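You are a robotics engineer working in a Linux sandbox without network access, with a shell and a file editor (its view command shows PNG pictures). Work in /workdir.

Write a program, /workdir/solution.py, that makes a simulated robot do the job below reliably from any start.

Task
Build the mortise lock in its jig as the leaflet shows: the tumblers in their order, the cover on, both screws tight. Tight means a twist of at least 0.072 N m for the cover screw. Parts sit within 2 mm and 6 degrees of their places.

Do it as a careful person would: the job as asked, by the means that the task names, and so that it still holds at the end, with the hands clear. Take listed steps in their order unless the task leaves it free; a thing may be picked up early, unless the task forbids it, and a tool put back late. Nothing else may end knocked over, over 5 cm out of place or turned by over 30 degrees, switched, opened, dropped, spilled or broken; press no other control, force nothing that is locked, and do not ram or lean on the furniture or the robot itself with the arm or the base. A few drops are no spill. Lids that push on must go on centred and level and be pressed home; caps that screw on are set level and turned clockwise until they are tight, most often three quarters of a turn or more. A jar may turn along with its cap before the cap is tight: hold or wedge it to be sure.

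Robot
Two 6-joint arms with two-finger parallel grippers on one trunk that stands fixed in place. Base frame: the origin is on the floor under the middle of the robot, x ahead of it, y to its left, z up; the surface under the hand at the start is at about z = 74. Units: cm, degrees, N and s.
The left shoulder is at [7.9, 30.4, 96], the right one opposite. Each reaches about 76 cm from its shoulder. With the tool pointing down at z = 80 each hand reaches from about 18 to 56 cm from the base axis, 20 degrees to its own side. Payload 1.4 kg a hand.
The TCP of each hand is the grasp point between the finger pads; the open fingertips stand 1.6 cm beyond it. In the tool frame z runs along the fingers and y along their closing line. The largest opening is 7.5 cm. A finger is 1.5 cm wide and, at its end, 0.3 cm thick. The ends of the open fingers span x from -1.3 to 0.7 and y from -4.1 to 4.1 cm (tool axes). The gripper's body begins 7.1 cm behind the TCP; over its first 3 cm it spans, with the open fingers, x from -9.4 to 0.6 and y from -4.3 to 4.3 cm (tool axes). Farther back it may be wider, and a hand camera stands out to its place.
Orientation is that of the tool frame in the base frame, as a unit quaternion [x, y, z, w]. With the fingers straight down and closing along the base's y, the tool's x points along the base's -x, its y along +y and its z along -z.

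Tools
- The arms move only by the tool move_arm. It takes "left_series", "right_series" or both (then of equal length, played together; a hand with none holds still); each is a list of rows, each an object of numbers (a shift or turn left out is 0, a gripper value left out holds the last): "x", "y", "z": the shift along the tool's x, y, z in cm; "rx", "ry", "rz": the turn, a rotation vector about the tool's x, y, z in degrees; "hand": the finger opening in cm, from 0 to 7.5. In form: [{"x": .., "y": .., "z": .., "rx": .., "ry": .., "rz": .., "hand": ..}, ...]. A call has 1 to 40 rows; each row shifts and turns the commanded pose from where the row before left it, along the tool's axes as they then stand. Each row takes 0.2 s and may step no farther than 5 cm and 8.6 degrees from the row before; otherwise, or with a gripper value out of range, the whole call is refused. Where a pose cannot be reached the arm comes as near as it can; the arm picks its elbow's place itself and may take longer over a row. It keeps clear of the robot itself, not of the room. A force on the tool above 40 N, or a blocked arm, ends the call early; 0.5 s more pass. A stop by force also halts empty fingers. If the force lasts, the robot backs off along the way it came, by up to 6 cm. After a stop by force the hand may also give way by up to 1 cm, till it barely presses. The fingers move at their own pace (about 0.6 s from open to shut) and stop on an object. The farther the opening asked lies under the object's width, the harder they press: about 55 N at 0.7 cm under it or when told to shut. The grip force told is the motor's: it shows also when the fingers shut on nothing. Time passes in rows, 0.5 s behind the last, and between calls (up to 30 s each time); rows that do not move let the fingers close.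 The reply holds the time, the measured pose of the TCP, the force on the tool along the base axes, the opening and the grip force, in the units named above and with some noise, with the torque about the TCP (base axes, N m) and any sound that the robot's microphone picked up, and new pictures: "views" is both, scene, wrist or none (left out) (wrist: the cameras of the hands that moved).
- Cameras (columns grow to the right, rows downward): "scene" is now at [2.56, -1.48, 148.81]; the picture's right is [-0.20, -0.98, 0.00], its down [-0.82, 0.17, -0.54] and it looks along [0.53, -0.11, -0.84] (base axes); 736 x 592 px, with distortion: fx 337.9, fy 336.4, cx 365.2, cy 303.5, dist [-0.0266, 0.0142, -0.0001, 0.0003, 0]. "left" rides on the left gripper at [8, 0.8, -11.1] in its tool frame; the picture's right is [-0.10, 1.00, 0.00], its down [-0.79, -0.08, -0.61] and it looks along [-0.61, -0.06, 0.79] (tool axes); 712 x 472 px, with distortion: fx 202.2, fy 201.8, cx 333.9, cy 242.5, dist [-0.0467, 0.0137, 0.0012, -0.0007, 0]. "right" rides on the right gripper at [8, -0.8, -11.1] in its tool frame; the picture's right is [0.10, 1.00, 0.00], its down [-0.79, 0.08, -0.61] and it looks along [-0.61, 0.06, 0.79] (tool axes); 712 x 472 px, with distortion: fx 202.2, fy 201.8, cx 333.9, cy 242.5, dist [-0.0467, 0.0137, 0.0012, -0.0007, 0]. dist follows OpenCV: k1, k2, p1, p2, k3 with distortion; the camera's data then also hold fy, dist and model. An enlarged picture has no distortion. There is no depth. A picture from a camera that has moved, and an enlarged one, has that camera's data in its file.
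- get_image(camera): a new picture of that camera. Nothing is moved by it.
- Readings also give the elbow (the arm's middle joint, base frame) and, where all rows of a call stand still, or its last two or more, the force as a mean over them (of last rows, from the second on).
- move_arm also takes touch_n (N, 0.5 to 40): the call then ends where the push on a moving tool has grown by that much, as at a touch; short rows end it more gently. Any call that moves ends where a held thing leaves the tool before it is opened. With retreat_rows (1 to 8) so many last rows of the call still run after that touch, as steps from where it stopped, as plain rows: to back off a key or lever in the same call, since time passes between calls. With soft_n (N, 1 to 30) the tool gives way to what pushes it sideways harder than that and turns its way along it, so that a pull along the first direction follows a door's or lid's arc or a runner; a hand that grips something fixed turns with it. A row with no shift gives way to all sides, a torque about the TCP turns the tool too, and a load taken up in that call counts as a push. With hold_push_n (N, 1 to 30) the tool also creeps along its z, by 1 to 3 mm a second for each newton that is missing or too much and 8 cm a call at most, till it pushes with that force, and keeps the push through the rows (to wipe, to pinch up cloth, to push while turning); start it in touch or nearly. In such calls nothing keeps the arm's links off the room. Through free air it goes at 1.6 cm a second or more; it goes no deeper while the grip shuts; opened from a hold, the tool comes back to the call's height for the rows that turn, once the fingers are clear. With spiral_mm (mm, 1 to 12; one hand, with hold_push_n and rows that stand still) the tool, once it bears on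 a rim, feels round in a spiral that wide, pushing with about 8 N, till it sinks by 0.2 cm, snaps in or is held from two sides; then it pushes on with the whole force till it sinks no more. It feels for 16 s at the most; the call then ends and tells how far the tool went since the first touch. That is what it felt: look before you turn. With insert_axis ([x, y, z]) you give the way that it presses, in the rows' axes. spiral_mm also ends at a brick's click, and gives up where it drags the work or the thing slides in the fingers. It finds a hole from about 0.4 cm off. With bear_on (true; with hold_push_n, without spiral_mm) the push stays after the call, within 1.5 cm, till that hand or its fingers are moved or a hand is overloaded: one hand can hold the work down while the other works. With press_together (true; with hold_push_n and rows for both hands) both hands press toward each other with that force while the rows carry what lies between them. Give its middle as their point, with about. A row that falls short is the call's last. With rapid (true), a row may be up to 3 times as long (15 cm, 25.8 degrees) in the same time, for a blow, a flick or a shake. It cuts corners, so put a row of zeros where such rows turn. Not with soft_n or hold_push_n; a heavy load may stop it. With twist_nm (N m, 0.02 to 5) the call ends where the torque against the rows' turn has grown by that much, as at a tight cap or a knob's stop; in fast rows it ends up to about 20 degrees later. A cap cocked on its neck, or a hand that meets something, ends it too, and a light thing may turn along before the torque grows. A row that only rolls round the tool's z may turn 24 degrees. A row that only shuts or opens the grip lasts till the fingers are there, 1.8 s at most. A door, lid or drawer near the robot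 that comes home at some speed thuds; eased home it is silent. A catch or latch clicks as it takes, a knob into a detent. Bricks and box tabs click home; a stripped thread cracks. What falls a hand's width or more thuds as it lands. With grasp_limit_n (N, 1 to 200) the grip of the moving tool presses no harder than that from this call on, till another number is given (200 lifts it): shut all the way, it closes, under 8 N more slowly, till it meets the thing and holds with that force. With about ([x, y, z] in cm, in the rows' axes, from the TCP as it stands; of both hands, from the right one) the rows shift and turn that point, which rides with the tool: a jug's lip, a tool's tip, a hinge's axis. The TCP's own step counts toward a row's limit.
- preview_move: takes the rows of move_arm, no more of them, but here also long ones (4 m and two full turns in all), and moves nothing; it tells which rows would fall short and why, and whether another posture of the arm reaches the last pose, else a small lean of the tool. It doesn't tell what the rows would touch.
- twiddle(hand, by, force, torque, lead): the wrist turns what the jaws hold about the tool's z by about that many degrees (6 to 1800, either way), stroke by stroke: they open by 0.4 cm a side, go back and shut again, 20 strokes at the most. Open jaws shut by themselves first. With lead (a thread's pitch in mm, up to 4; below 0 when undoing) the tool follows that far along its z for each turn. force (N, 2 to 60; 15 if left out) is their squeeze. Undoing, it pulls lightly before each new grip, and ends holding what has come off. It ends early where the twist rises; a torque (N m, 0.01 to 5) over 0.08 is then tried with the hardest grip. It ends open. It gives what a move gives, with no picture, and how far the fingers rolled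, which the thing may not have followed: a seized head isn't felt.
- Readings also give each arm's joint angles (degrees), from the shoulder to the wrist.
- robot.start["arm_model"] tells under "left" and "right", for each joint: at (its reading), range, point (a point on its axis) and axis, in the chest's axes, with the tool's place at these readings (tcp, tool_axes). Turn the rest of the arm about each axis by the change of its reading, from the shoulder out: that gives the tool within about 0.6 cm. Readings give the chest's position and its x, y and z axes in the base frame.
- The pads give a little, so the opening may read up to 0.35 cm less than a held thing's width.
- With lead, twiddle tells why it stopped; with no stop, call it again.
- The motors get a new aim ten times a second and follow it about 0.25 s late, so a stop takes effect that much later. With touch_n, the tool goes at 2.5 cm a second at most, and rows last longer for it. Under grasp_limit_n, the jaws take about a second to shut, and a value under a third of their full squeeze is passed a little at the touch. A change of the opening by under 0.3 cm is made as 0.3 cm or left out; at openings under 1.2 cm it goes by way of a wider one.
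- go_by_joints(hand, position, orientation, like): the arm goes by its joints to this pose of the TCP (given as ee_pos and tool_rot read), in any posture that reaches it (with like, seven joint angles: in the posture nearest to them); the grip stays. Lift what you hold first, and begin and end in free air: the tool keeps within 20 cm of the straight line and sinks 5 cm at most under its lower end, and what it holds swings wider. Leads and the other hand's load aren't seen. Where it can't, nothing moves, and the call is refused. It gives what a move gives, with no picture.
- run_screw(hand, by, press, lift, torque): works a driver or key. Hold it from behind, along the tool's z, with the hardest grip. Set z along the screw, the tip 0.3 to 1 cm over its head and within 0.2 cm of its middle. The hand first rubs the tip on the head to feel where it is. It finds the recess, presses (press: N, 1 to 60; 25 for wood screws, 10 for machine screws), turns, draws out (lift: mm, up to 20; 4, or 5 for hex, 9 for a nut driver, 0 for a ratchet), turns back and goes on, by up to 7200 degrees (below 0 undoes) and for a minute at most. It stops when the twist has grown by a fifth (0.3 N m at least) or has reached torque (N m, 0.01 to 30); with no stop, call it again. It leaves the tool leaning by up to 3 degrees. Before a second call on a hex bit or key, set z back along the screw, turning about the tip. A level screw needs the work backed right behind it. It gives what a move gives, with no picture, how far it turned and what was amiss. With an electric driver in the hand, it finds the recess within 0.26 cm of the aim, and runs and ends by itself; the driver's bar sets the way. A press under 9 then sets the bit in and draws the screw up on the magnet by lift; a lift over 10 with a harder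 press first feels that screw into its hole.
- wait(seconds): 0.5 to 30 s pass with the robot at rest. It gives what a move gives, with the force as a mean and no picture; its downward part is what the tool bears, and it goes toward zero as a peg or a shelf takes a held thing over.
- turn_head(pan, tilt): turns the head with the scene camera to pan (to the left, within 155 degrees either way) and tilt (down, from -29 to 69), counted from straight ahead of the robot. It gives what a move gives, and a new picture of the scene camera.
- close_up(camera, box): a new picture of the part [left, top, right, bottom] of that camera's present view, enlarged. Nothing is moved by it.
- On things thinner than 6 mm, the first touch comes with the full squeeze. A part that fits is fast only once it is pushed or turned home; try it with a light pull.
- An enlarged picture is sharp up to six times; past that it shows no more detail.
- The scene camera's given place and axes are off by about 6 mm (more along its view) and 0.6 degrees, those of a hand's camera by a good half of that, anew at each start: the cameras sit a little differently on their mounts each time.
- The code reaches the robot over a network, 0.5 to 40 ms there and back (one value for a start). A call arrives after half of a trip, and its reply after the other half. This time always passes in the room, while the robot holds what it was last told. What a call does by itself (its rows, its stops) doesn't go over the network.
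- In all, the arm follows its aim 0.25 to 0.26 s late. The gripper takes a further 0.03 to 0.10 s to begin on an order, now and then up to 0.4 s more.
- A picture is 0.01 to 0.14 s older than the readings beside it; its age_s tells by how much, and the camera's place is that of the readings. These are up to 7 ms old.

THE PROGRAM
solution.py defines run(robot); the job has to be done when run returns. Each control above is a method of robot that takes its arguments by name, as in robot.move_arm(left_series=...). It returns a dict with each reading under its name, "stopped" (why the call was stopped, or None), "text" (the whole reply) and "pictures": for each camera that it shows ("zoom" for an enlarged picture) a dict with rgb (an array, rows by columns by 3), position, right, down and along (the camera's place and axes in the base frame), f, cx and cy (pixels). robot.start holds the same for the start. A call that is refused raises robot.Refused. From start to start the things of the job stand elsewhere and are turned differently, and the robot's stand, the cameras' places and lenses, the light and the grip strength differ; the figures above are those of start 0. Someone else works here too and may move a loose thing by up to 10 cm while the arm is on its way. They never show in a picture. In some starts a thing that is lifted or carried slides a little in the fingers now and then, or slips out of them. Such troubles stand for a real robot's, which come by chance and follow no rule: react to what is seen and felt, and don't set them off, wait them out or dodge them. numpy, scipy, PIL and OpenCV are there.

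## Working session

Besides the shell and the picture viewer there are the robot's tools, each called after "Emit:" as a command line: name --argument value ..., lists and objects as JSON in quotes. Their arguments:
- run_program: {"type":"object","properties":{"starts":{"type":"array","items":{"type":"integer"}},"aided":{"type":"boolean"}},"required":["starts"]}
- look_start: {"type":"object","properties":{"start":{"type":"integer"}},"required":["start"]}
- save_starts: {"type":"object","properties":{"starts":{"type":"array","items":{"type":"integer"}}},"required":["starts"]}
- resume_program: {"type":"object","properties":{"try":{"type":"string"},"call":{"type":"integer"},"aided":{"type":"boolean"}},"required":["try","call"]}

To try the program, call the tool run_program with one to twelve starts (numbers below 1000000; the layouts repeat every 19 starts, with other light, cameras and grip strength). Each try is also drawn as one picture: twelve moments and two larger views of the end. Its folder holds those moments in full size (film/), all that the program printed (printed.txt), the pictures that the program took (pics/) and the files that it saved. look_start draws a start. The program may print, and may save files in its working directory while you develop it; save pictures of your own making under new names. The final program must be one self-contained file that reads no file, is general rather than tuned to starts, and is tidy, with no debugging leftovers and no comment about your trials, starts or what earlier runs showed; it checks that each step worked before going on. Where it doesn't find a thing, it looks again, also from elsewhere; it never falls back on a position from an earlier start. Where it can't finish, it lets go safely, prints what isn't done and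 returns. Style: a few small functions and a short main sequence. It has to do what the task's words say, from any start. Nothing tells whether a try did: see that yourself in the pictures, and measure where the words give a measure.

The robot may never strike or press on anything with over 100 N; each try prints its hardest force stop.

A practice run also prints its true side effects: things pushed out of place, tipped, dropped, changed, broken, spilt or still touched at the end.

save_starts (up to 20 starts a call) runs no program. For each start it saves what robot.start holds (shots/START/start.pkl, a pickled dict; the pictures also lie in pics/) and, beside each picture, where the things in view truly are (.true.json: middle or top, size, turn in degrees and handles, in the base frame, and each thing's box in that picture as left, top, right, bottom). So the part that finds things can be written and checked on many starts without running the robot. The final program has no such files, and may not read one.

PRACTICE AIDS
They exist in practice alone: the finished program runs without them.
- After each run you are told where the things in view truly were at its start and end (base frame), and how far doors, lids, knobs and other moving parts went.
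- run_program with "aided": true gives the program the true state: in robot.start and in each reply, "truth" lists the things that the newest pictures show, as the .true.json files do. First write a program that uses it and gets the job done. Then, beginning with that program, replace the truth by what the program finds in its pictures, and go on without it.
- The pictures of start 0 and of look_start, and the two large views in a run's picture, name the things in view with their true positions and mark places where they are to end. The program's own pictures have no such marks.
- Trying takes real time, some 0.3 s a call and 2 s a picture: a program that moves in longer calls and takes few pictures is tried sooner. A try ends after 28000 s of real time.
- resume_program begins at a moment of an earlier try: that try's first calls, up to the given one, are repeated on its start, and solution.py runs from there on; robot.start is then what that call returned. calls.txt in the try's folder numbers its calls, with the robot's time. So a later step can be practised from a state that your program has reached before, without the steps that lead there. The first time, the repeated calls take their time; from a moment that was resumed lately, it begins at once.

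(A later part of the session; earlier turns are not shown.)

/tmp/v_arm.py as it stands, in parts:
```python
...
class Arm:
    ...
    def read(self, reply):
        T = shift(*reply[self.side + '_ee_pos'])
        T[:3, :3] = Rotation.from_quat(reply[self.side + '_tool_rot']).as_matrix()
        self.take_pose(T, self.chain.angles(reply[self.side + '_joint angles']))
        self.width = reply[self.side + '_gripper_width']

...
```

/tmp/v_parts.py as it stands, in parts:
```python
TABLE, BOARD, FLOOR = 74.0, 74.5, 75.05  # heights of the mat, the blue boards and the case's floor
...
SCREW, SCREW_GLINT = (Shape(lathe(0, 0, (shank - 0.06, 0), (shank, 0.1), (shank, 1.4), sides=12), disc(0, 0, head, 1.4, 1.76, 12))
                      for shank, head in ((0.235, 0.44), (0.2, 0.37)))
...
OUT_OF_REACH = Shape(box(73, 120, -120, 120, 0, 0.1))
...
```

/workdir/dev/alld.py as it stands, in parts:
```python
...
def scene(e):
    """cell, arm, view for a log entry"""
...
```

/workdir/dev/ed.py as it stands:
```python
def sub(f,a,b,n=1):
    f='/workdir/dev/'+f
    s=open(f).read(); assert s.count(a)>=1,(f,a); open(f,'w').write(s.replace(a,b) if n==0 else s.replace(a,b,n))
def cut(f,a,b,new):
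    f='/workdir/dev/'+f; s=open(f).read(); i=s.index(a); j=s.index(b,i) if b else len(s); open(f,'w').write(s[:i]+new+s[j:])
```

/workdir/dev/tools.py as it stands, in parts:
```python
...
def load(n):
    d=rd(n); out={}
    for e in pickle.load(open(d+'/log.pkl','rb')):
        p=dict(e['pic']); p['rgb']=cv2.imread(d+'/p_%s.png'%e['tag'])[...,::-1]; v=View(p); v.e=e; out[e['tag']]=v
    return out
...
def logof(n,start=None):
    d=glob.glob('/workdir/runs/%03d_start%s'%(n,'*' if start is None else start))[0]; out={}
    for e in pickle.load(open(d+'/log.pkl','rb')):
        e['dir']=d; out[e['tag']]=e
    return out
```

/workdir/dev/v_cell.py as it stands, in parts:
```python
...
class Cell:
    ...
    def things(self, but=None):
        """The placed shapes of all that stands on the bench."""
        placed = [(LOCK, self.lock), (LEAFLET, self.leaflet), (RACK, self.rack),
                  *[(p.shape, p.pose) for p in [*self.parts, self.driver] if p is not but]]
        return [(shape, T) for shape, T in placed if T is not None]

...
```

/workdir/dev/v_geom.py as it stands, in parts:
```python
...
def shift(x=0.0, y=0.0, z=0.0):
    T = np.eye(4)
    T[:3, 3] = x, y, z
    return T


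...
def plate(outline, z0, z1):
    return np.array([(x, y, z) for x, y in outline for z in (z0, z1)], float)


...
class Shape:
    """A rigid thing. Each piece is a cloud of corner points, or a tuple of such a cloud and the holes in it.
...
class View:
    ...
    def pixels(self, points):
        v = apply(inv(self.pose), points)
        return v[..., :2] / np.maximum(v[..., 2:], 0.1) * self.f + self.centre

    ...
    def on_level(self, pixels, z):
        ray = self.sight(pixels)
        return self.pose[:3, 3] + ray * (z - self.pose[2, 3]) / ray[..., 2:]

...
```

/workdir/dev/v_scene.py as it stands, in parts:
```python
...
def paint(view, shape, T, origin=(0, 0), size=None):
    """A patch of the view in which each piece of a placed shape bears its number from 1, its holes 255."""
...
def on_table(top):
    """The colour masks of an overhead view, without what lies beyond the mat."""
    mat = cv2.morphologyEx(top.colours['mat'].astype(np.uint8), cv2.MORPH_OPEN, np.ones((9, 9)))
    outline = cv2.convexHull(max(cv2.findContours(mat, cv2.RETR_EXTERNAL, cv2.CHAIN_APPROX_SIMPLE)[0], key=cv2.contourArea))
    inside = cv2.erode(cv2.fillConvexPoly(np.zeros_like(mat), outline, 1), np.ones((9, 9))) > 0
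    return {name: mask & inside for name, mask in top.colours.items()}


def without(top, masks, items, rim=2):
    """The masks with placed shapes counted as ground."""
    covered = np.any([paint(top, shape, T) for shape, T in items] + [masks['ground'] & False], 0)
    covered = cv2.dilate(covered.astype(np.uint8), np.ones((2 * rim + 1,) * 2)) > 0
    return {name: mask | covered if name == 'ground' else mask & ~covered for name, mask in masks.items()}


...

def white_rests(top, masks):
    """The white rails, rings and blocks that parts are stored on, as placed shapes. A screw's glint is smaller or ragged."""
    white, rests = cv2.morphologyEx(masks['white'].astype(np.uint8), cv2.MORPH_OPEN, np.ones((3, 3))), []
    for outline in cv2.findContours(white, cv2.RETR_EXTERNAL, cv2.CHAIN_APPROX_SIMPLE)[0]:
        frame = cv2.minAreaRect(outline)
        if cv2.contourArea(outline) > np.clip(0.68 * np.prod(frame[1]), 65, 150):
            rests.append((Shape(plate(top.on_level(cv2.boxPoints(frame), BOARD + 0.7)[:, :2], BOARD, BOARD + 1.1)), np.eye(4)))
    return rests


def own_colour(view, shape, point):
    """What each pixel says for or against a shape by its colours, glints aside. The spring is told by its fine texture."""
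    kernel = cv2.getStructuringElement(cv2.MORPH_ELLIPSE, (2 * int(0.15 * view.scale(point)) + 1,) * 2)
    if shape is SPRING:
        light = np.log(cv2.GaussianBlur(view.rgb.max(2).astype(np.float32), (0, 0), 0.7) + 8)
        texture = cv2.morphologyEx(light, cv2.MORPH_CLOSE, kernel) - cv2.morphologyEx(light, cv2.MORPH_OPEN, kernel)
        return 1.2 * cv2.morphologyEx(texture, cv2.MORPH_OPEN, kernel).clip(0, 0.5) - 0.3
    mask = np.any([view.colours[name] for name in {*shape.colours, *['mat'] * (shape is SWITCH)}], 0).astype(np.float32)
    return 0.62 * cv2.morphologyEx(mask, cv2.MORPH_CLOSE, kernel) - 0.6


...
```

```bash
cd /workdir/dev; cat v_arm.py; cat alld.py | head -80; cat show.py | head -60
```

```text
# ---------------------------------------------------------------- the arms

PLAY = np.array([0.25, 0.9, 0.2, 0.15, 0.2, 0.15])  # how far friction makes each joint trail its command
TAKE_UP = np.array([1, 10, 3, 1, 1, 1])  # how much of that builds up for each degree that it turns
GIVE = np.array([0.5, 0.75, 0.75, 4.6, 4.6, 4.6])  # how many degrees each joint yields to 1 N m
RUN_UP = np.array([0.7, -2, -1, 1.3, 1.3, 1.3])
TUCKED = np.array([0, 0, 95, 80, 90, 0])
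BERTH = 4.5  # the gap that the arms keep between them, to begin with
# What an arm's readings miss: joint offsets, give per N m, the gripper's seat, the shoulder's place.
USUAL_ERRORS = np.r_[np.zeros(6), 0, 0.08, 0.03, 0.45, 0.2, 0, np.zeros(9)]
ERROR_SPREAD = np.r_[np.full(6, 2.0), 0.01, 0.04, 0.05, 0.3, 0.3, 0.01, np.full(3, 0.1), np.full(3, 0.3), 2, 2, 0.2]


class Arm:
    """One arm with its camera. Poses are true ones, as far as the arm's errors are known."""

    def __init__(self, robot, side):
        self.robot, self.side, self.lens = robot, side, robot.start['pictures'][side]
        self.chain = Chain(robot.start['arm_model'][side], np.array(robot.start['chest position']))
        self.read(robot.start)
        self.command, self.errors, self.fixes = self.q, USUAL_ERRORS, []
        self.eye = self.mount = inv(self.chain.pose(self.q)) @ camera_pose(self.lens)
        self.parked = TUCKED + np.eye(6)[0] * np.sign(self.chain.points[0, 1]) * 80
        _, shoulder, elbow, wrist, motor, _ = self.chain.points
        lines = np.linspace(shoulder, elbow, 6)[1:], np.linspace(elbow, wrist, 6), np.array([motor, motor - 3 * self.chain.axes[4]])
        self.limbs = [np.insert(line, 3, radius, 1) for line, radius in zip(lines, (4.5, 4.5, 3.7))]
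        self.shells = [Shape(np.vstack([box(-r, r, -r, r, -r, r) * 0.88 + p for *p, r in limb[[0, -1]]])) for limb in self.limbs]
        self.load = []  # the shape in the fingers, with its pose in the tool frame
        self.unborne = 0  # how much of its weight the joints have yet to take up
        self.other, self.berth = None, BERTH

    def read(self, reply):
        T = shift(*reply[self.side + '_ee_pos'])
        T[:3, :3] = Rotation.from_quat(reply[self.side + '_tool_rot']).as_matrix()
        self.take_pose(T, self.chain.angles(reply[self.side + '_joint angles']))
        self.width = reply[self.side + '_gripper_width']

    def take_pose(self, T, coarse):
        """Note the joint angles for a reading of the tool's pose, which is finer than theirs."""
        fine = self.chain.solve(T, coarse, 8)
        self.q = fine if np.isfinite(fine).all() else coarse

    def drive(self, rows, **options):
        """Play rows. Both arms take in the readings, for an arm at rest creeps too."""
        self.reply = self.robot.move_arm(**{self.side + '_series': rows}, **options)
        self.read(self.reply)
        self.other.read(self.reply)

    @property
    def tip(self):
        """The point that is steered with care: the pinch of the fingers, or the bit of a held driver."""
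        return next((held @ TIP for shape, held in self.load if shape is DRIVER), PINCH)

    def bend(self, q, errors):
        return errors[:6] + errors[6:12] * self.chain.torques(q)

    def links(self, q=None, errors=None):
        q, errors = self.q if q is None else q, self.errors if errors is None else errors
        return shift(*errors[18:]) @ self.chain.links(q + self.bend(q, errors))

    def tool_at(self, links, errors=None):
        return links[..., 5, :, :] @ self.chain.tool @ as_pose((self.errors if errors is None else errors)[12:18])

    def tool(self, q=None, errors=None):
        return self.tool_at(self.links(q, errors), errors)

    def joints_for(self, T, near=None, spare=0):
        q = self.chain.solve(shift(*-self.errors[18:]) @ T @ inv(as_pose(self.errors[12:18])), near, spare)
        return q - self.bend(q - self.bend(q, self.errors), self.errors)

    def learn(self, seen):
        """Take in that the tool is now seen at this pose, and explain all such sightings by the arm's errors."""
        self.fixes.append((self.q, inv(seen)))
        q, undo = map(np.array, zip(*self.fixes))

        def misfit(x):
            miss = as_six(undo @ self.tool(q, USUAL_ERRORS + x * ERROR_SPREAD)) / np.repeat([0.08, 0.2], 3)
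            return np.r_[(miss / (1 + miss ** 2 / 9) ** 0.25).ravel(), x]
        self.errors = USUAL_ERRORS + least_squares(misfit, (self.errors - USUAL_ERRORS) / ERROR_SPREAD, ftol=1e-4).x * ERROR_SPREAD

    def nudge(self, seen):
        """Take in where the fingertips are seen, for the moves near here."""
        self.errors = self.errors + np.r_[np.zeros(18), ((seen - self.tool()) @ PINCH)[:3, 3]]

    def hand(self, T=None):
        """The gripper's shapes, placed."""
        T = self.tool() if T is None else T
        return [(FINGERS[0], T @ shift(y=self.width / 2)), (FINGERS[1], T @ shift(y=-self.width / 2)), (PALM, T)]

    def body(self, q=None):
        """All of the arm's shapes and its load, placed."""
        links = self.links(q)
        T = self.tool_at(links)
        return [*self.hand(T), (CAMERA, T), *zip(self.shells, links[1:]), *[(shape, T @ held) for shape, held in self.load]]

    def balls(self, q, width=None, loaded=True):
        """The gripper, the limbs and the load as balls, for each of a stack of joint angles."""
        links = self.links(q)
        T, limbs = self.tool_at(links), [carry(links[..., k, :, :], limb) for k, limb in enumerate(self.limbs, 1)]
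        load = [carry(T @ held, shape.points) for shape, held in self.load * loaded]
        return np.concatenate([carry(T, gripper_balls(self.width if width is None else width)), *limbs, *load], -2)

    def follow(self, path, hand=None, touching=False, **options):
        """Lead the joints through path, a row for each entry, commanding them ahead by their play."""
        lead, last, rows = np.clip(self.command - self.q, -PLAY, PLAY), self.q, []
        for q in path:
            lead, last = np.clip(lead + TAKE_UP * (q - last), -PLAY, PLAY), q
            rows += self.rows(self.command, q + lead)
            self.command = q + lead
        if hand is not None:
            rows[0]['hand'] = float(hand)
        for i in range(0, len(rows), 40):
            self.drive(rows[i:i + 40], **options)
            crowded = 'meet the other arm' in self.reply['text']
            if crowded or self.reply['stopped']:
                say('  BLOCKED',self.reply['text'][:700]) # DEBUG
                self.command, self.berth = self.q, self.berth + 1.5 * crowded
                raise Blocked('the %s arm was stopped: %s' % (self.side, self.reply['stopped'] or 'the other one is near'))
        if not touching:
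            self.command = self.q + lead

    def rows(self, a, b):
        step = as_six(inv(self.chain.pose(a)) @ self.chain.pose(b))
        if norm(step[:3]) > 4.8 or norm(step[3:]) > 8.3 or np.abs(b - a).max() > 10:
            return self.rows(a, (a + b) / 2) + self.rows((a + b) / 2, b)
        return [dict(zip(('x', 'y', 'z', 'rx', 'ry', 'rz'), map(float, step)))]

    def glide(self, *stops, pace=3.5, **options):
        """Go through joint angles in turn, easing out of the start and into the end; pace is in cm a row."""
        stops = np.array([self.q, *stops])
        fine = np.vstack([np.linspace(a, b, 12, endpoint=False) for a, b in zip(stops, stops[1:])] + [stops[-1]])
        T = self.chain.pose(fine)
        steps = as_six(inv(T[:-1]) @ T[1:])
        way = np.r_[0, np.cumsum(np.maximum(np.linalg.norm(steps[:, :3], axis=1), np.linalg.norm(steps[:, 3:], axis=1) / 1.8))]
        t = np.linspace(0, 1, int(1.25 * way[-1] / pace) + 3)[1:]
        t = way[-1] * (t + t * t * (3 - 2 * t)) / 2
        self.follow(np.stack([np.interp(t, way, joint) for joint in fine.T], 1), **options)

    def reach(self, T):
        q = self.joints_for(T, self.q, 4.5)
        if not np.isfinite(q).all():
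            raise Setback('the %s arm cannot reach there' % self.side)
        return q

    def move(self, T, pace=1.0, **options):
        """A short, nearly straight move of the tool."""
        self.glide(self.reach(T), pace=pace, **options)

    def lift(self, height, **options):
        """Straight up or, where the joints don't allow that, up by the shoulder alone."""
        q = self.joints_for(shift(z=height) @ self.tool(), self.q, 4.5)
        self.glide(q if np.isfinite(q).all() else self.q + np.eye(6)[1] * height / self.levers()[1, 2], pace=1.0, **options)

    def levers(self):
        """How the tip moves for a degree of each joint."""
        T, axes, points = self.chain.joints(self.q)
        return np.radians(np.cross(axes, (T @ self.tip)[:3, 3] - points))

    def settle(self, T, sideways, upright, above=0.0, tries=6):
        """Come to rest with the tip this near to a pose, or above it on the arc along which the shoulder lowers it there.

        The joints stick, so each try begins with a run-up that leaves their friction the same. Tells whether it got there.
        """
        for gain in [1] + [0.55] * (tries - 1) + [0]:
            miss, arc = ((T - self.tool()) @ self.tip)[:3, 3], self.levers()[1]
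            aside = miss[:2] - (above > 0) * arc[:2] * miss[2] / arc[2]
            if not gain or norm(aside) < sideways and abs(miss[2] + above) < upright and norm(rotvec(inv(T) @ self.tool())) < 1.2:
                return norm(aside) < 2 * sideways
            goal = self.q + gain * (self.reach(shift(*arc * above / arc[2]) @ T) - self.q)
            self.follow(goal + np.outer([1, 1, 0.7, 0.45, 0.25, 0.1, 0], RUN_UP))

    def press(self, *stages, sink=0.0):
        """Sink by the shoulder alone, then aim at each pose in turn while pushing with the force that goes with it."""
        levers = self.levers()
        stops = [self.q - np.eye(6)[1] * sink / levers[1, 2]]
        stops += [self.reach(T) + GIVE * np.degrees(levers @ force) / 100 for T, force in stages]
        ramps = [np.linspace(a, b, 5)[1:] for a, b in zip(stops, stops[1:])]
        self.follow(np.vstack([np.linspace(self.q, stops[0], int(abs(sink) / 0.65) + 2)[1:], stops[0], *ramps]), touching=True)

    def bear(self, weight):
        """Have the joints carry that much more weight at the tip from now on."""
        self.press((self.tool(), (0, 0, weight)))
        self.command = self.q

    def grip(self, width, force=200):
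        self.drive([{'hand': float(width)}], grasp_limit_n=force)

    def look(self, point, radius):
        """An enlarged picture of what lies within radius of a point."""
        frame = frame_around(self.lens, apply(inv(self.tool() @ self.eye), point), radius)
        picture = self.robot.close_up(camera=self.side, box=frame)['pictures']['zoom']
        self.take_pose(camera_pose(picture) @ inv(self.mount), self.q)
        return View(picture, self.tool() @ self.eye)


class Setback(Exception):
    """A step did not come off."""


class Blocked(Setback):
    """An arm was stopped on its way, and has gone slack."""


def gripper_balls(width):
    return BALLS[:, :4] + np.multiply.outer(width, np.outer(BALLS[:, 4], [0, 1, 0, 0]))


def frame_around(lens, point, radius):
    """The part of a camera's picture that shows the surroundings of a point given in its own frame."""
    flat, size = point[:2] / max(point[2], 1), np.array(lens['rgb'].shape[1::-1])
    flat = flat * np.polyval([lens['dist'][1], lens['dist'][0], 1], min(flat @ flat, 3))
    half = size / 2 / np.clip(size[1] / 2 * point[2] / radius / lens['f'], 1.1, 6)
    middle = np.clip(flat * lens['f'] + [lens['cx'], lens['cy']], half, size - half)
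    return [int(v) for v in np.r_[middle - half, middle + half]]
from tools import *
for n in 'v_geom v_case v_parts v_chain v_arm v_scene v_kit v_cell v_hand v_drive v_job'.split():
    if os.path.exists('/workdir/dev/'+n+'.py'): exec(compile(open('/workdir/dev/'+n+'.py').read(),n,'exec'))
import tools; tools.View=View
def restore(c,s):
    c.lock,c.leaflet,c.rack=s['lock'],s['leaflet'],s['rack']; c.rests=[(Shape(x),np.eye(4)) for x in s['rests']]
    if c.rack is not None: c.driver.pose=c.rack@c.driver.seat
    for p,(T,d) in zip(c.parts+[c.driver],s['parts']): p.pose,p.done=T,d
    for a,d in zip(c.arms,s['arms']):
        a.q,a.command,a.width,a.errors,a.eye,a.fixes=d['q'],d['command'],d['width'],d['errors'],d['eye'],d['fixes']; a.load=[((c.parts+[c.driver])[i].shape,h) for i,h in d['load']]
    if c.arms[0].fixes: c.stand=shift(*np.mean([(inv(undo)-a.chain.pose(q))[:3,3] for a in c.arms for q,undo in a.fixes],0))
def scene(e):
    """cell, arm, view for a log entry"""
    class R: start=pickle.load(open('/workdir/shots/0/start.pkl','rb'))
    if os.path.exists(e['dir']+'/start.pkl'): R.start=pickle.load(open(e['dir']+'/start.pkl','rb'))
    c=Cell(R); restore(c,e['state'])
    if 'f' not in e: return c,None,None
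    v=View(dict(rgb=cv2.imread(e['dir']+'/p_%s.jpg'%e['tag'])[...,::-1],f=e['f'],cx=e['centre'][0],cy=e['centre'][1]),e['pose'])
    a=c.arms[e['tag'][-1]=='r']; a.look=lambda *x: v
    return c,a,v
#!/usr/bin/env python3
"""show.py run[:start] cols tags... : pictures with the state's overlay (r: raw)"""
from alld import *
n,_,s=sys.argv[1].partition(':'); L=logof(int(n),s or None); cols=int(sys.argv[2]); ims=[]; tags=list(L)
for t in sys.argv[3:]:
    raw=t.startswith('r'); t=t.lstrip('r'); t=[k for k in tags if k.startswith('%04d'%int(t))][0]
    c,a,v=scene(L[t]); v.pose=L[t].get('anchored',v.pose)
    items=L[t].get('fitted'); items=[((c.parts+[c.driver])[i].shape,T) for i,T in items] if items else [(s,T) for s,T in c.blockers() if s in [p.shape for p in c.parts+[c.driver]]]
    im=v.rgb[...,::-1].copy() if raw else overlay(v,items+([(LOCK,c.lock)] if 'anchored' in L[t] and os.environ.get('LOCK') else []),sp=4)
    im=cv2.resize(im,(712,472),interpolation=cv2.INTER_AREA); cv2.putText(im,t,(5,20),0,.7,(0,255,255),2); ims.append(im)
while len(ims)%cols: ims.append(ims[0]*0)
im=np.vstack([np.hstack(ims[k:k+cols]) for k in range(0,len(ims),cols)]); f=min(1,float(os.environ.get('W',1500))/im.shape[1])
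cv2.imwrite('/tmp/a.png',cv2.resize(im,None,fx=f,fy=f,interpolation=cv2.INTER_AREA))
```

```bash
cd /workdir/dev; ./lg 070_start200 "^left_\|^right_\|^right j\|^chest\|^head\|BLOCKED\|settle\|post_obs\| lock [01]" | sed -n '/===== left screw/,$p' | cut -c1-200 | head -120
```

```text
836 ===== left screw
849 stock right screw 1.18
849 choose_move left screw right w .92 pick h3 t18 place h60 t18 e80
851 guesses ['1.58', '1.14', '1.02', '0.95', '0.76']
851 refine 0851r q .68 [-.05 -.03 -. .01 .02 4.42]
851 noted False [13.72 45.12 -1.4 1.57 77.91 -1.91]
851 spot left screw True [45.37 -43.24 74.89] yaw -171 down [.98 -. -.21]
851 choose_move left screw right w .92 pick h9 t16 place h60 t18 e80
853 ground 74.44700289958747 75.03262722307203
856 at grasp [.07 .03 -.1 ]
857 grip 0 .79 50.8
859 refine 0859r q .74 [-.02 .02 .12 -.58 1.32 8.66]
864 grip 1.76 1.78 .1
865 choose_move left screw left w .92 pick h-120 t-29 place h-73 t52 e93
869 guesses ['1.54', '1.21', '1.00', '0.99', '0.99']
869 refine 0869l q .68 [. -.04 -. -.14 .1 2.72]
869 noted False [ 2.1 -14.73 -1.88 2.53 80.48 -3.07]
869 spot left screw True [36.78 8.86 74.36] yaw -125 down [.99 -. -.16]
869 choose_move left screw left w .92 pick h-125 t-29 place h-73 t52 e93
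871 ground 74.17535877005031 74.46938732325441
876 at grasp [-.14 .09 -.02]
877 grip 0 .76 50.8
879 refine 0879l q .78 [.08 -. -.1 -1.28 .65 -2.19]
884 refine 0883l,0884r q .70 [-.08 .19 .03 .1 1.19 .55]
889 refine 0888l,0889r q .71 [.01 .06 .02 -2.28 -.45 .23]
893 refine 0892l,0893r q .68 [-.01 .27 .03 1.95 -1.07 -.75]
893 seated False [-.04 .48 .15 2.23 -.55 -.57]
898 refine 0897l,0898r q .64 [-.05 .15 .05 -2.42 -.18 .35]
909 refine 0908l,0909r q .64 [-.02 .09 -.03 3.39 1.7 -.06]
909 seated False [.46 -.26 .86 2.87 .93 -.08]
915 refine 0914l,0915r q .62 [-.01 -. .03 -3.04 -.81 .22]
924 refine 0923l,0924r q .74 [.04 -.02 .35 4.39 1.18 -.75]
924 seated False [.3 -.38 1.25 3.74 .77 -.7 ]
928 refine 0927l,0928r q .70 [.04 -.15 . -.54 -.18 -.03]
934 refine 0933l,0934r q .70 [.02 -.37 -.34 -5.17 .73 1.6 ]
934 seated False [.59 -1.04 .83 -6.43 -.34 1.44]
939 refine 0938l,0939r q .69 [-. .07 -.04 3.45 1.16 .23]
943 refine 0942l,0943r q .73 [.02 -.27 -.02 -1.45 1.26 .62]
943 seated False [-.04 -.11 .66 -1.81 1.57 .76]
946 refine 0945l,0946r q .72 [.01 -.02 .02 -1.36 -.8 .02]
946 seated False [-.02 -.13 .68 -2.88 .07 .13]
949 refine 0948l,0949r q .69 [-.02 .05 -.02 1.09 .36 .3 ]
949 seated False [-.01 -.13 .65 -.3 .7 .33]
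952 refine 0951l,0952r q .68 [.01 -.03 . .48 .54 .4 ]
952 seated False [-. -.13 .66 -.41 .88 .55]
955 refine 0954l,0955r q .70 [.01 -.02 -.01 1.43 .1 .2 ]
955 seated False [.01 -.13 .66 .49 .74 .72]
956 lower_in:1813 < put_in:1850 < deliver:2076 < shift_part:2093 < fit_part:2114 < persist:2137 Setback('the left screw does not go in')
957 grip 0 .76 50.5
962 grip 1.76 1.78 .2
963 choose_move left screw left w .92 pick h80 t-30 place h-73 t50 e91
965 guesses ['1.57', '1.24', '0.87', '0.87', '0.84']
965 refine 0965l q .69 [-.03 -.04 -. -.04 .02 -1.42]
965 noted False [1.96 7.43 -1.87 -1.79 81.68 2.27]
965 spot left screw True [44.84 8.91 74.36] yaw 74 down [.99 -. -.14]
965 choose_move left screw left w .92 pick h74 t-32 place h-73 t50 e91
967 ground 74.13773757398961 74.45671062736676
972 at grasp [-.15 .05 .05]
973 grip 0 .76 51.0
975 refine 0975l q .75 [-.06 -.14 -.1 -.22 .56 .96]
979 refine 0978l,0979r q .68 [-.05 .14 .03 -1.18 .03 .31]
983 refine 0982l,0983r q .70 [. .03 -. 1.21 -.47 -.07]
993 refine 0992l,0993r q .68 [.03 -.16 -.01 3.63 1.21 -.12]
993 seated True [-.02 .02 -.01 3.73 1.66 .23]
993 seated True c [-.02 .02 -.01 3.73 1.66 .23]
995 grip 1.36 1.39 .0
998 refine 0997l,0998r q .76 [-.01 -.02 -.2 -3.02 -1.3 1.86]
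998 noted True [.07 -.01 -.19 .35 -3.26 1.86]
998 ===== right screw
998 choose_move right screw None
1000 guesses ['1.21', '1.19', '1.12', '1.12', '1.10']
1000 refine 1000l q .37 [.05 .02 -. .01 -.02 -1.15]
1000 spot right screw False
1001 guesses ['1.28', '1.26', '1.19', '1.17', '1.15']
1001 refine 1001l q .49 [-.15 .02 . -. -.01 -4.04]
1001 spot right screw False
1001 approach:1644 < shift_part:2089 < fit_part:2114 < persist:2137 Setback('the right screw is not where it was')
1015 stock right screw 1.17
1015 choose_move right screw None
1017 guesses ['0.99', '0.97', '0.56', '0.52', '0.51']
1017 spot right screw False
1018 guesses []
1018 spot right screw False
1018 approach:1644 < shift_part:2089 < fit_part:2114 < persist:2137 Setback('the right screw is not where it was')
1030 stock right screw 1.19
1030 choose_move right screw None
1032 guesses ['1.00', '0.95', '0.82', '0.81', '0.58']
1032 refine 1032l q .35 [.02 -.09 . -. -.05 -7.44]
1032 spot right screw False
1033 guesses []
1033 spot right screw False
1033 approach:1644 < shift_part:2089 < fit_part:2114 < persist:2137 Setback('the right screw is not where it was')
1045 stock right screw 1.15
1045 choose_move right screw None
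1048 guesses ['1.08', '1.02', '0.92', '0.78', '0.70']
1048 refine 1048l q .25 [.06 -. . . -. -.38]
1048 spot right screw False
1049 guesses ['1.37', '1.27', '1.14', '1.13', '1.25']
1049 refine 1049l q .55 [.44 -.3 . -. -.01 2.22]
1049 noted False [20.9 35.78 -1.43 2.79 80.14 -3.22]
1049 spot right screw True [80.66 23.27 74.87] yaw -5 down [.99 -. -.17]
1049 choose_move right screw None
1049 choose_move right screw None
1049 choose_move right screw None
1049 choose_move right screw None
1049 approach:1644 < shift_part:2089 < fit_part:2114 < persist:2137 Setback('the right screw cannot be reached')
1061 stock right screw 1.16
1061 choose_move right screw left w .92 pick h20 t48 place h-60 t48 e90
1064 guesses ['1.09', '0.85', '1.00', '0.90', '0.72']
1064 refine 1064l q .21 [. -.03 -. -.01 .01 .3 ]
1064 spot right screw False
1065 guesses ['0.91', '1.16', '1.15', '1.23', '1.04']
1065 refine 1065l q .42 [-.56 -.23 . . -. -3.26]
1065 spot right screw False
1065 approach:1644 < shift_part:2089 < fit_part:2114 < persist:2137 Setback('the right screw is not where it was')
1077 stock right screw 1.19
1077 choose_move right screw left w 1.6 pick h-5 t48 place h-85 t48 e82
1080 guesses []
1080 spot right screw False
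1081 guesses []
```

```bash
cd /workdir/dev; cat > /tmp/t1.py <<'E'
import sys; sys.path.insert(0,'/workdir/dev')
from alld import *
L=logof(70,'200'); tops=[k for k in L if 'top' in k]; print(tops)
k=[t for t in tops if t>='0840'][0]
c,a,v=scene(L[k]); top=v
masks=on_table(top)
known=[*[(s,T) for s,T in c.things() if s is not SCREW],(OUT_OF_REACH,shift(z=TABLE))]
rests=white_rests(top,without(top,masks,known,8))
im=top.rgb[...,::-1].copy()
cov=np.any([paint(top,s,T) for s,T in known],0); im2=im.copy(); im2[cov]=im2[cov]//2+np.array([0,0,100],np.uint8)
cov=np.any([paint(top,s,T) for s,T in rests],0); im2[cov]=im2[cov]//2+np.array([100,0,0],np.uint8)
p=top.pixels(np.array([58.3,-38.1,74.7])).astype(int); print(p,im.shape)
cv2.circle(im2,tuple(map(int,p)),25,(0,255,255),1)
crop=cv2.resize(np.hstack([im[p[1]-130:p[1]+130,p[0]-170:p[0]+170],im2[p[1]-130:p[1]+130,p[0]-170:p[0]+170]]),None,fx=2,fy=2)
f=crop.shape[1]/im2.shape[1]
cv2.imwrite('/tmp/a.png',np.vstack([cv2.resize(im2,None,fx=f,fy=f,interpolation=cv2.INTER_AREA)[:,:crop.shape[1]],crop]))
E
python3 /tmp/t1.py
```

```text
['0013top', '0742top', '0768top', '0849top', '1015top', '1030top', '1045top', '1061top', '1077top', '1093top', '1109top', '1125top', '1158top', '1174top', '1190top']
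[1462  604] (1232, 2044, 3)
```

View /tmp/a.png

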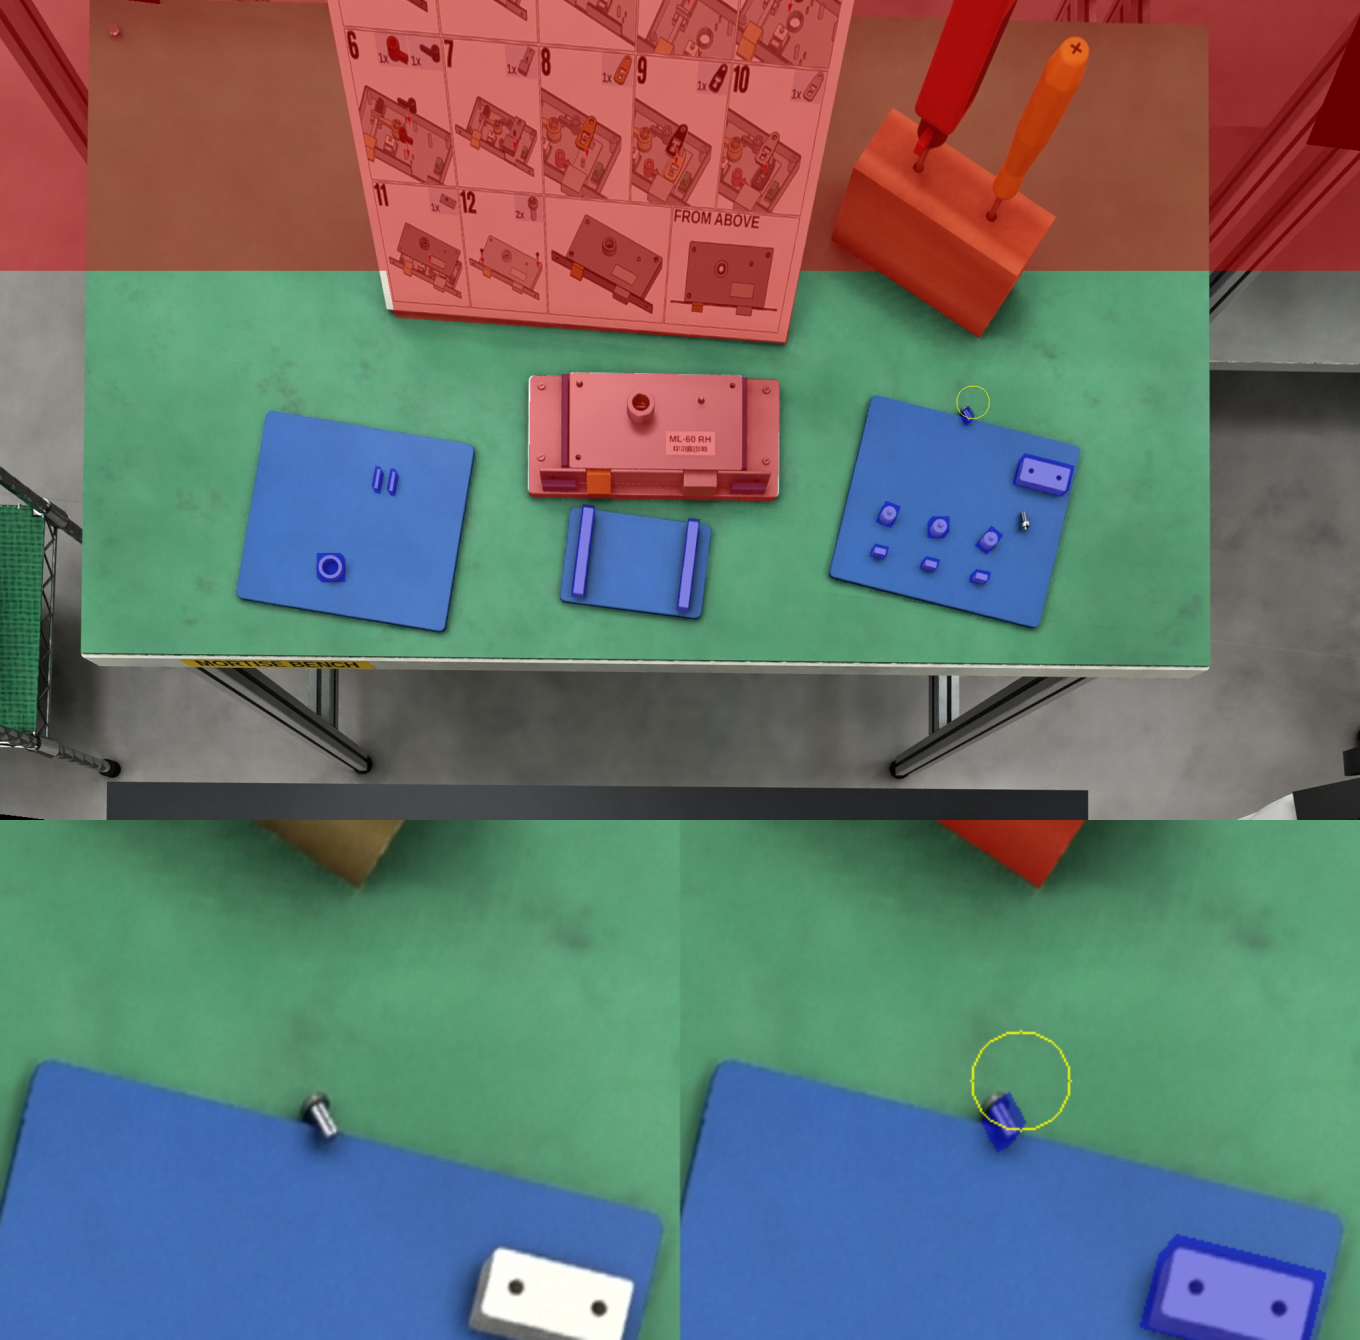

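```bash
cd /workdir/dev; grep -n "def logof" -A14 tools.py; grep -n "colours" -A22 v_geom.py | sed -n '/def colours/,/^[0-9]*-$/p' | head -40; ls /workdir/runs | sed 's/_start/:/' | tail -70 | tr '\n' ' '; grep -n "SCREW_GLINT\|^SCREW \|OUT_OF_REACH" v_parts.py v_case.py
```

```text
67:def logof(n,start=None):
68-    d=glob.glob('/workdir/runs/%03d_start%s'%(n,'*' if start is None else start))[0]; out={}
69-    for e in pickle.load(open(d+'/log.pkl','rb')):
70-        e['dir']=d; out[e['tag']]=e
71-    return out
251:    def colours(self):
252-        """A mask for each colour's name. Glare passes for gold too, and grey takes in all from black to white."""
253-        rgb = cv2.GaussianBlur(self.rgb, (0, 0), 0.8)
254-        log, light = np.log(rgb + np.float32(8)), rgb.max(2)
255-        u, v = log[..., 0] - log[..., 1], log[..., 2] - log[..., 1]
256-        nearest = np.argmin([(u - a) ** 2 + (v - b) ** 2 for a, b in HUES.values()], 0)
257-        masks = {name: nearest == k for k, name in enumerate(HUES)}
258-        grey = masks['grey'] | (light < 28) & (nearest < 2)
259-        return dict(masks, grey=grey, black=grey & (light < 85), dark=grey & (light < 150), steel=grey & (light > 70),
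260-                    white=grey & (light > 130), gold=masks['gold'] | grey & (light > 200) & (v < -0.12), ground=nearest < 2)
261-
049:59 050:59 051:59 052:59 053:77 053:79 054:84 054:85 054:86 054:87 054:96 054:98 055:100 055:85 055:86 055:89 055:96 055:97 056:105 056:116 056:118 056:119 056:126 056:127 056:128 056:129 057:118 058:118 059:118 060:118 061:118 062:127 063:127 064:127 065:127 066:127 067:10 067:13 067:15 067:9 068:133 068:134 068:136 068:139 068:140 068:141 068:142 068:144 068:146 068:149 068:150 068:151 069:154 069:156 069:157 069:162 069:164 069:166 070:192 070:194 070:195 070:196 070:197 070:198 070:200 070:202 070:204 070:205 070:206 070:207 v_parts.py:36:SCREW, SCREW_GLINT = (Shape(lathe(0, 0, (shank - 0.06, 0), (shank, 0.1), (shank, 1.4), sides=12), disc(0, 0, head, 1.4, 1.76, 12))
v_parts.py:42:OUT_OF_REACH = Shape(box(73, 120, -120, 120, 0, 0.1))
```

```bash
cd /workdir/dev; cat > /tmp/t2.py <<'E'
import sys; sys.path.insert(0,'/workdir/dev')
from alld import *
rows=[]
for d in sorted(glob.glob('/workdir/runs/05[4-6]_*')+glob.glob('/workdir/runs/06[7-9]_*')+glob.glob('/workdir/runs/070_*')):
    n,s=re.findall(r'(\d+)_start(\d+)',d)[0]
    try: L=logof(int(n),s)
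    except Exception as e: continue
    tops=[k for k in L if 'top' in k and 'state' in L[k] and L[k]['state']['parts'][11][1]]
    if not tops: continue
    try: c,a,top=scene(L[tops[0]])
    except Exception as e: print(d,e); continue
    masks=on_table(top)
    known=[*[(s_,T) for s_,T in c.things() if s_ is not SCREW],(OUT_OF_REACH,shift(z=TABLE))]
    m=without(top,masks,known,8)
    white=cv2.morphologyEx(m['white'].astype(np.uint8), cv2.MORPH_OPEN, np.ones((3, 3)))
    light=top.rgb.max(2)
    for o in cv2.findContours(white, cv2.RETR_EXTERNAL, cv2.CHAIN_APPROX_SIMPLE)[0]:
        fr=cv2.minAreaRect(o); A=cv2.contourArea(o)
        if A<25 or A>330: continue
        x,y=map(int,fr[0]); 
        if min(x,y)<30: continue
        mk=cv2.drawContours(np.zeros_like(white),[o],0,1,-1)>0
        ring=(cv2.dilate(mk.astype(np.uint8),np.ones((15,15)))>0)
        rows.append(dict(d=d,A=A,fill=A/np.prod(fr[1]),w=min(fr[1]),l=max(fr[1]),med=np.median(light[mk]),black=(m['black']&ring).sum(),dark=(m['dark']&ring&~mk).sum(),rest=A>np.clip(0.68*np.prod(fr[1]),65,150),im=top.rgb[y-24:y+24,x-24:x+24].copy()))
pickle.dump(rows,open('/tmp/rows.pkl','wb')); print(len(rows))
E
python3 - <<'E'
s=open('/tmp/t2.py').read(); open('/tmp/t2.py','w').write('import re\n'+s)
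E
python3 /tmp/t2.py; cat > /tmp/t3.py <<'E'
import pickle,numpy as np,cv2
R=pickle.load(open('/tmp/rows.pkl','rb'))
R=[r for r in R if r['A']>55 and r['im'].shape==(48,48,3)]
R.sort(key=lambda r:-r['black']); print(len(R))
ims=[]
for r in R[:120]:
    im=cv2.resize(r['im'][...,::-1],None,fx=2,fy=2); cv2.putText(im,'%d b%d'%(r['A'],r['black']),(1,11),0,.4,(0,0,255) if r['rest'] else (0,255,255),1); cv2.putText(im,'f%.2f m%d'%(r['fill'],r['med']),(1,92),0,.4,(0,255,255),1); ims.append(im)
cv2.imwrite('/tmp/a.png',np.vstack([np.hstack(ims[k:k+15]) for k in range(0,120,15)]))
E
python3 /tmp/t3.py
```

```text
231
204
```

View /tmp/a.png

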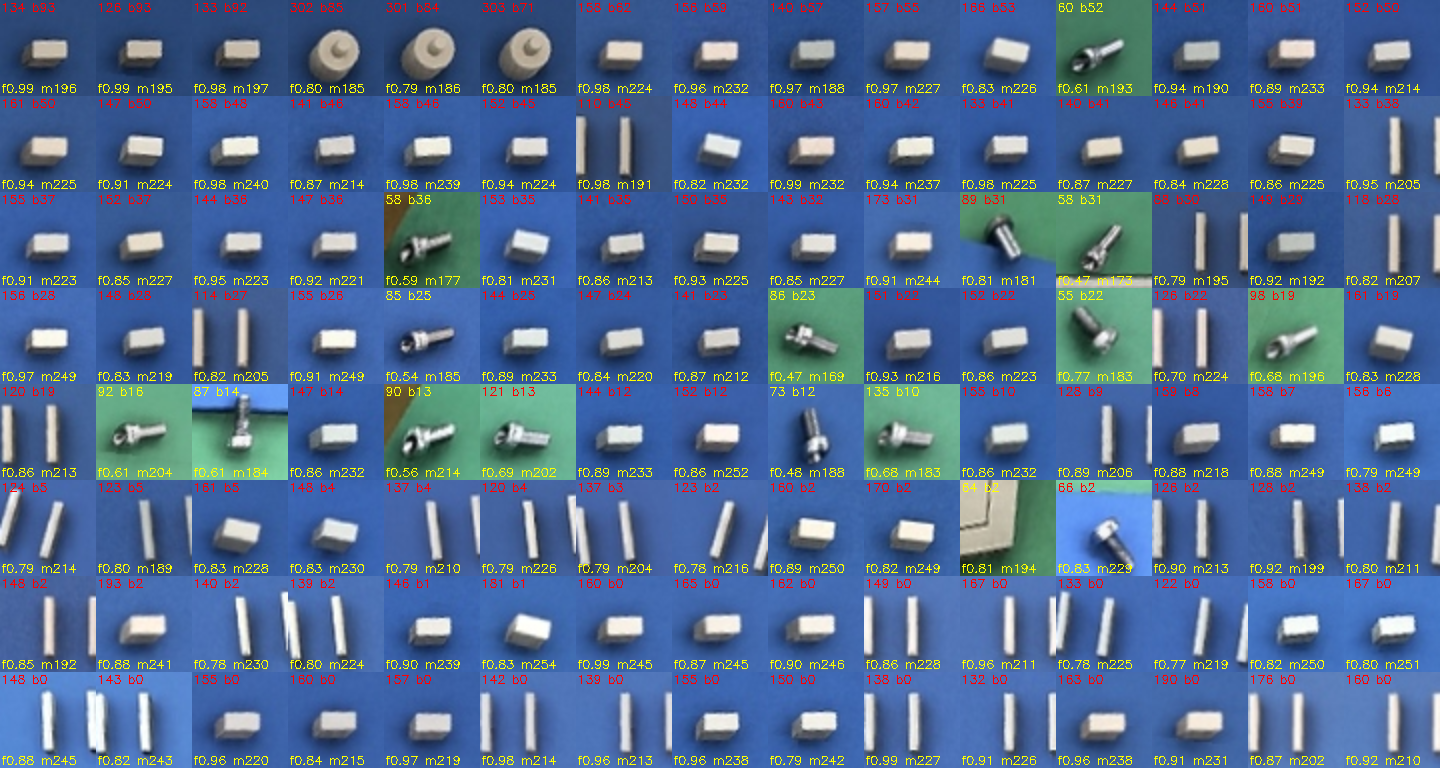

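```bash
cd /workdir/dev; cat > /tmp/t3.py <<'E'
import pickle,numpy as np,cv2
R=pickle.load(open('/tmp/rows.pkl','rb'))
R=[r for r in R if r['A']>45 and r['im'].shape==(48,48,3)]
for r in R:
    light=cv2.GaussianBlur(r['im'],(0,0),0.8).max(2)
    rgb=cv2.GaussianBlur(r['im'],(0,0),0.8).astype(float)
    grey=(np.abs(np.log(rgb[...,0]+8)-np.log(rgb[...,1]+8))<0.25)&(np.abs(np.log(rgb[...,2]+8)-np.log(rgb[...,1]+8))<0.25)&(light>130)
    n,lab=cv2.connectedComponents(cv2.morphologyEx(grey.astype(np.uint8),cv2.MORPH_OPEN,np.ones((3,3))))
    k=np.bincount(lab[20:28,20:28].ravel(),minlength=2)[1:].argmax()+1; mk=lab==k
    v=light[mk]; r['flat']=(v>0.92*np.percentile(v,95)).sum() if len(v) else 0
R.sort(key=lambda r:r['flat']); print(len(R))
ims=[]
for r in R[:75]:
    im=cv2.resize(r['im'][...,::-1],None,fx=2,fy=2); cv2.putText(im,'%d fl%d'%(r['A'],r['flat']),(1,11),0,.4,(0,0,255) if r['rest'] else (0,255,255),1); cv2.putText(im,'w%.0f l%.0f'%(r['w'],r['l']),(1,92),0,.4,(0,255,255),1); ims.append(im)
cv2.imwrite('/tmp/a.png',np.vstack([np.hstack(ims[k:k+15]) for k in range(0,75,15)]))
E
python3 /tmp/t3.py
```

```text
209
```

View /tmp/a.png

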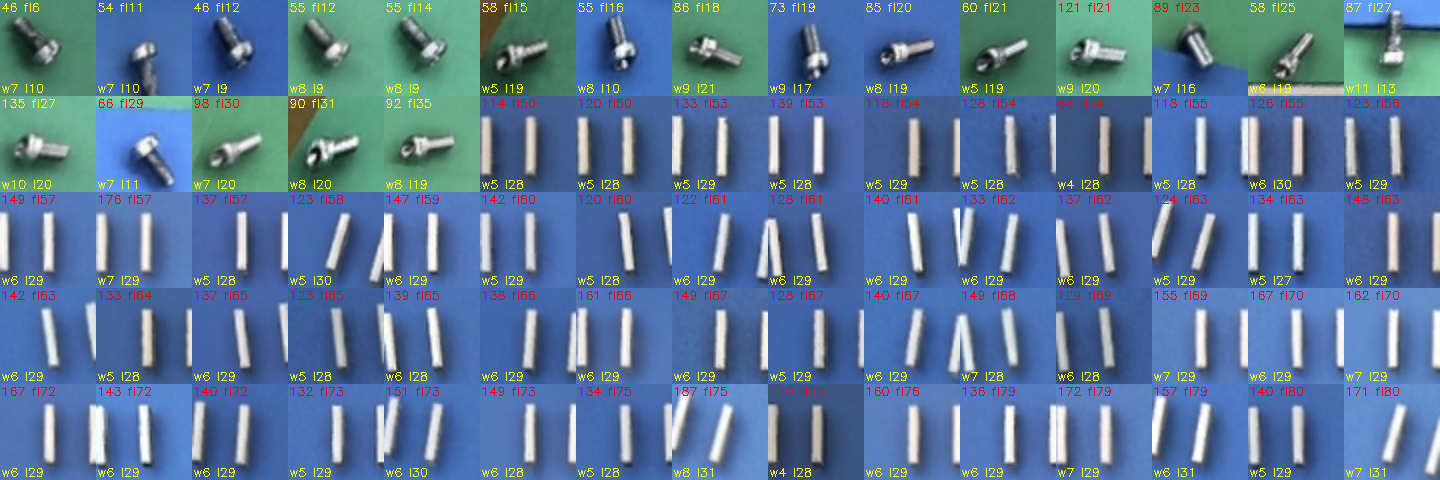

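```bash
cd /workdir/dev; cat > /tmp/e1.py <<'E'
from ed import *
cut('v_scene.py','def white_rests(','def own_colour(','''def white_rests(top, masks):
    """The white rails, rings and blocks that parts are stored on, as placed shapes. A screw's glint is shorter and less even."""
    white, rests = cv2.morphologyEx(masks['white'].astype(np.uint8), cv2.MORPH_OPEN, np.ones((3, 3))), []
    light = cv2.GaussianBlur(top.rgb, (0, 0), 0.8).max(2)
    for outline in cv2.findContours(white, cv2.RETR_EXTERNAL, cv2.CHAIN_APPROX_SIMPLE)[0]:
        frame, shades = cv2.minAreaRect(outline), light[cv2.drawContours(np.zeros_like(white), [outline], 0, 1, -1) > 0]
        if (shades > 0.92 * np.percentile(shades, 95)).sum() + 2 * max(frame[1]) > 90:
            rests.append((Shape(plate(top.on_level(cv2.boxPoints(frame), BOARD + 0.7)[:, :2], BOARD, BOARD + 1.1)), np.eye(4)))
    return rests


''')
E
PYTHONPATH=$PYTHONPATH:. python3 /tmp/e1.py; grep -n "def white_rests" -A16 v_scene.py | tail -8; ./lg 070_start198 "^left_\|^right_\|^right j\|^chest\|^head\|BLOCKED\|settle\|post_obs\| lock [01]" | sed -n '/===== cover/,/===== left screw/p' | cut -c1-160 | head -60; for s in 192 194 195 196 197 200 202 204 205 206 207; do ./lg 070_start$s "^left_\|^right_\|^right j\|^chest\|^head\|BLOCKED\|settle\|post_obs\| lock [01]" | sed -n '/===== cover/,/===== left screw/p' | tail -3 | head -2 | cut -c1-100 | tr '\n' ' '; echo; done
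```

```text
172-
173-
174-def own_colour(view, shape, point):
175-    """What each pixel says for or against a shape by its colours, glints aside. The spring is told by its fine texture."""
176-    kernel = cv2.getStructuringElement(cv2.MORPH_ELLIPSE, (2 * int(0.15 * view.scale(point)) + 1,) * 2)
177-    if shape is SPRING:
178-        light = np.log(cv2.GaussianBlur(view.rgb.max(2).astype(np.float32), (0, 0), 0.7) + 8)
179-        texture = cv2.morphologyEx(light, cv2.MORPH_CLOSE, kernel) - cv2.morphologyEx(light, cv2.MORPH_OPEN, kernel)
377 ===== cover
377 choose_move cover right w 2.68 pick h-76 t-0 place h-75 t6 e83
379 guesses ['0.90', '0.81', '0.81', '0.73', '0.71']
379 spot cover False
380 guesses ['0.88', '0.84', '0.80', '0.80', '0.80']
380 spot cover False
380 approach:1644 < shift_part:2089 < fit_part:2114 < persist:2137 Setback('the cover is not where it was')
393 choose_move cover right w 2.68 pick h-76 t-0 place h-75 t6 e83
395 guesses ['0.92', '0.81', '0.80', '0.65', '0.89']
395 spot cover False
396 guesses ['0.91', '0.90', '0.80', '0.78', '0.89']
396 spot cover False
396 approach:1644 < shift_part:2089 < fit_part:2114 < persist:2137 Setback('the cover is not where it was')
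408 choose_move cover right w 2.68 pick h-76 t-0 place h-75 t6 e83
410 guesses ['0.85', '0.75', '0.74', '0.67', '0.65']
410 spot cover False
411 guesses ['0.85', '0.66', '0.92', '0.86', '0.77']
411 spot cover False
411 approach:1644 < shift_part:2089 < fit_part:2114 < persist:2137 Setback('the cover is not where it was')
426 refine 0426l q .73 [.77 -.57 -.72 .22 -.46 .36]
426 refine 0426l q .75 [.32 -.03 -.35 1.86 1.07 1.89]
426 refine 0426l q .69 [-.16 .22 -.23 -.61 -.43 -3.46]
426 seated False [.32 -.03 -.35 1.86 1.07 1.89]
426 noted False [.31 -.01 -.35 1.86 1.07 1.89]
426 spot cover True [45.62 -14.08 77.09] yaw 2 down [.02 -.03 -1. ]
426 choose_move cover right w 2.68 pick h62 t7 place h60 t6 e76
430 refine 0430l q .71 [.09 -.03 -.07 -1.36 3.28 1.16]
430 refine 0430l q .71 [.07 .1 .13 -.95 1.3 1.21]
430 refine 0430l q .73 [-.1 .09 -.48 -5.31 -.6 -2.18]
430 refine 0430l q .71 [-.01 -.02 .07 .19 -1.93 .14]
430 seated True [.07 .1 .13 -.95 1.3 1.21]
430 noted True [.05 .08 .13 -.95 1.3 1.21]
430 spot cover True [45.29 -14.04 77.44] yaw 0 down [. -. -1.]
430 ===== left screw
589 seated True [.08 -.09 -.17 .18 .24 -.11] 589 noted True [.07 -.09 -.17 .18 .24 -.11] 
458 seated True [.03 -.07 .01 -.01 .31 .11] 458 noted True [.03 -.07 .01 -.01 .31 .11] 
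526 seated True [-.09 .08 .08 -.15 -.07 .02] 526 noted True [-.09 .08 .08 -.15 -.07 .02] 
515 seated True [-.09 -.08 .07 -.07 .25 .13] 515 noted True [-.1 -.08 .07 -.07 .25 .13] 
535 seated True [.03 -.17 .08 .01 -.03 .15] 535 noted True [.03 -.17 .08 .01 -.03 .15] 
836 seated True [.05 -.07 .02 -.24 .37 -.22] 836 noted True [.04 -.07 .02 -.25 .36 -.22] 
665 seated True [.02 -.01 .08 -.61 .16 .09] 665 noted True [.02 -.01 .08 -.61 .16 .09] 
391 seated True [-.04 .02 .01 -.09 .09 .13] 391 noted True [-.05 .02 .01 -.09 .09 .13] 
497 seated True [.01 -. -.12 -.17 1.19 -.1 ] 497 noted True [-. -. -.12 -.17 1.19 -.1 ] 
444 seated True [.05 -.07 .01 .01 .35 .06] 444 noted True [.04 -.07 .01 .02 .35 .06] 
485 seated True [-.01 .01 -. .12 .09 .06] 485 noted True [-.01 .01 -. .11 .09 .06] 
```

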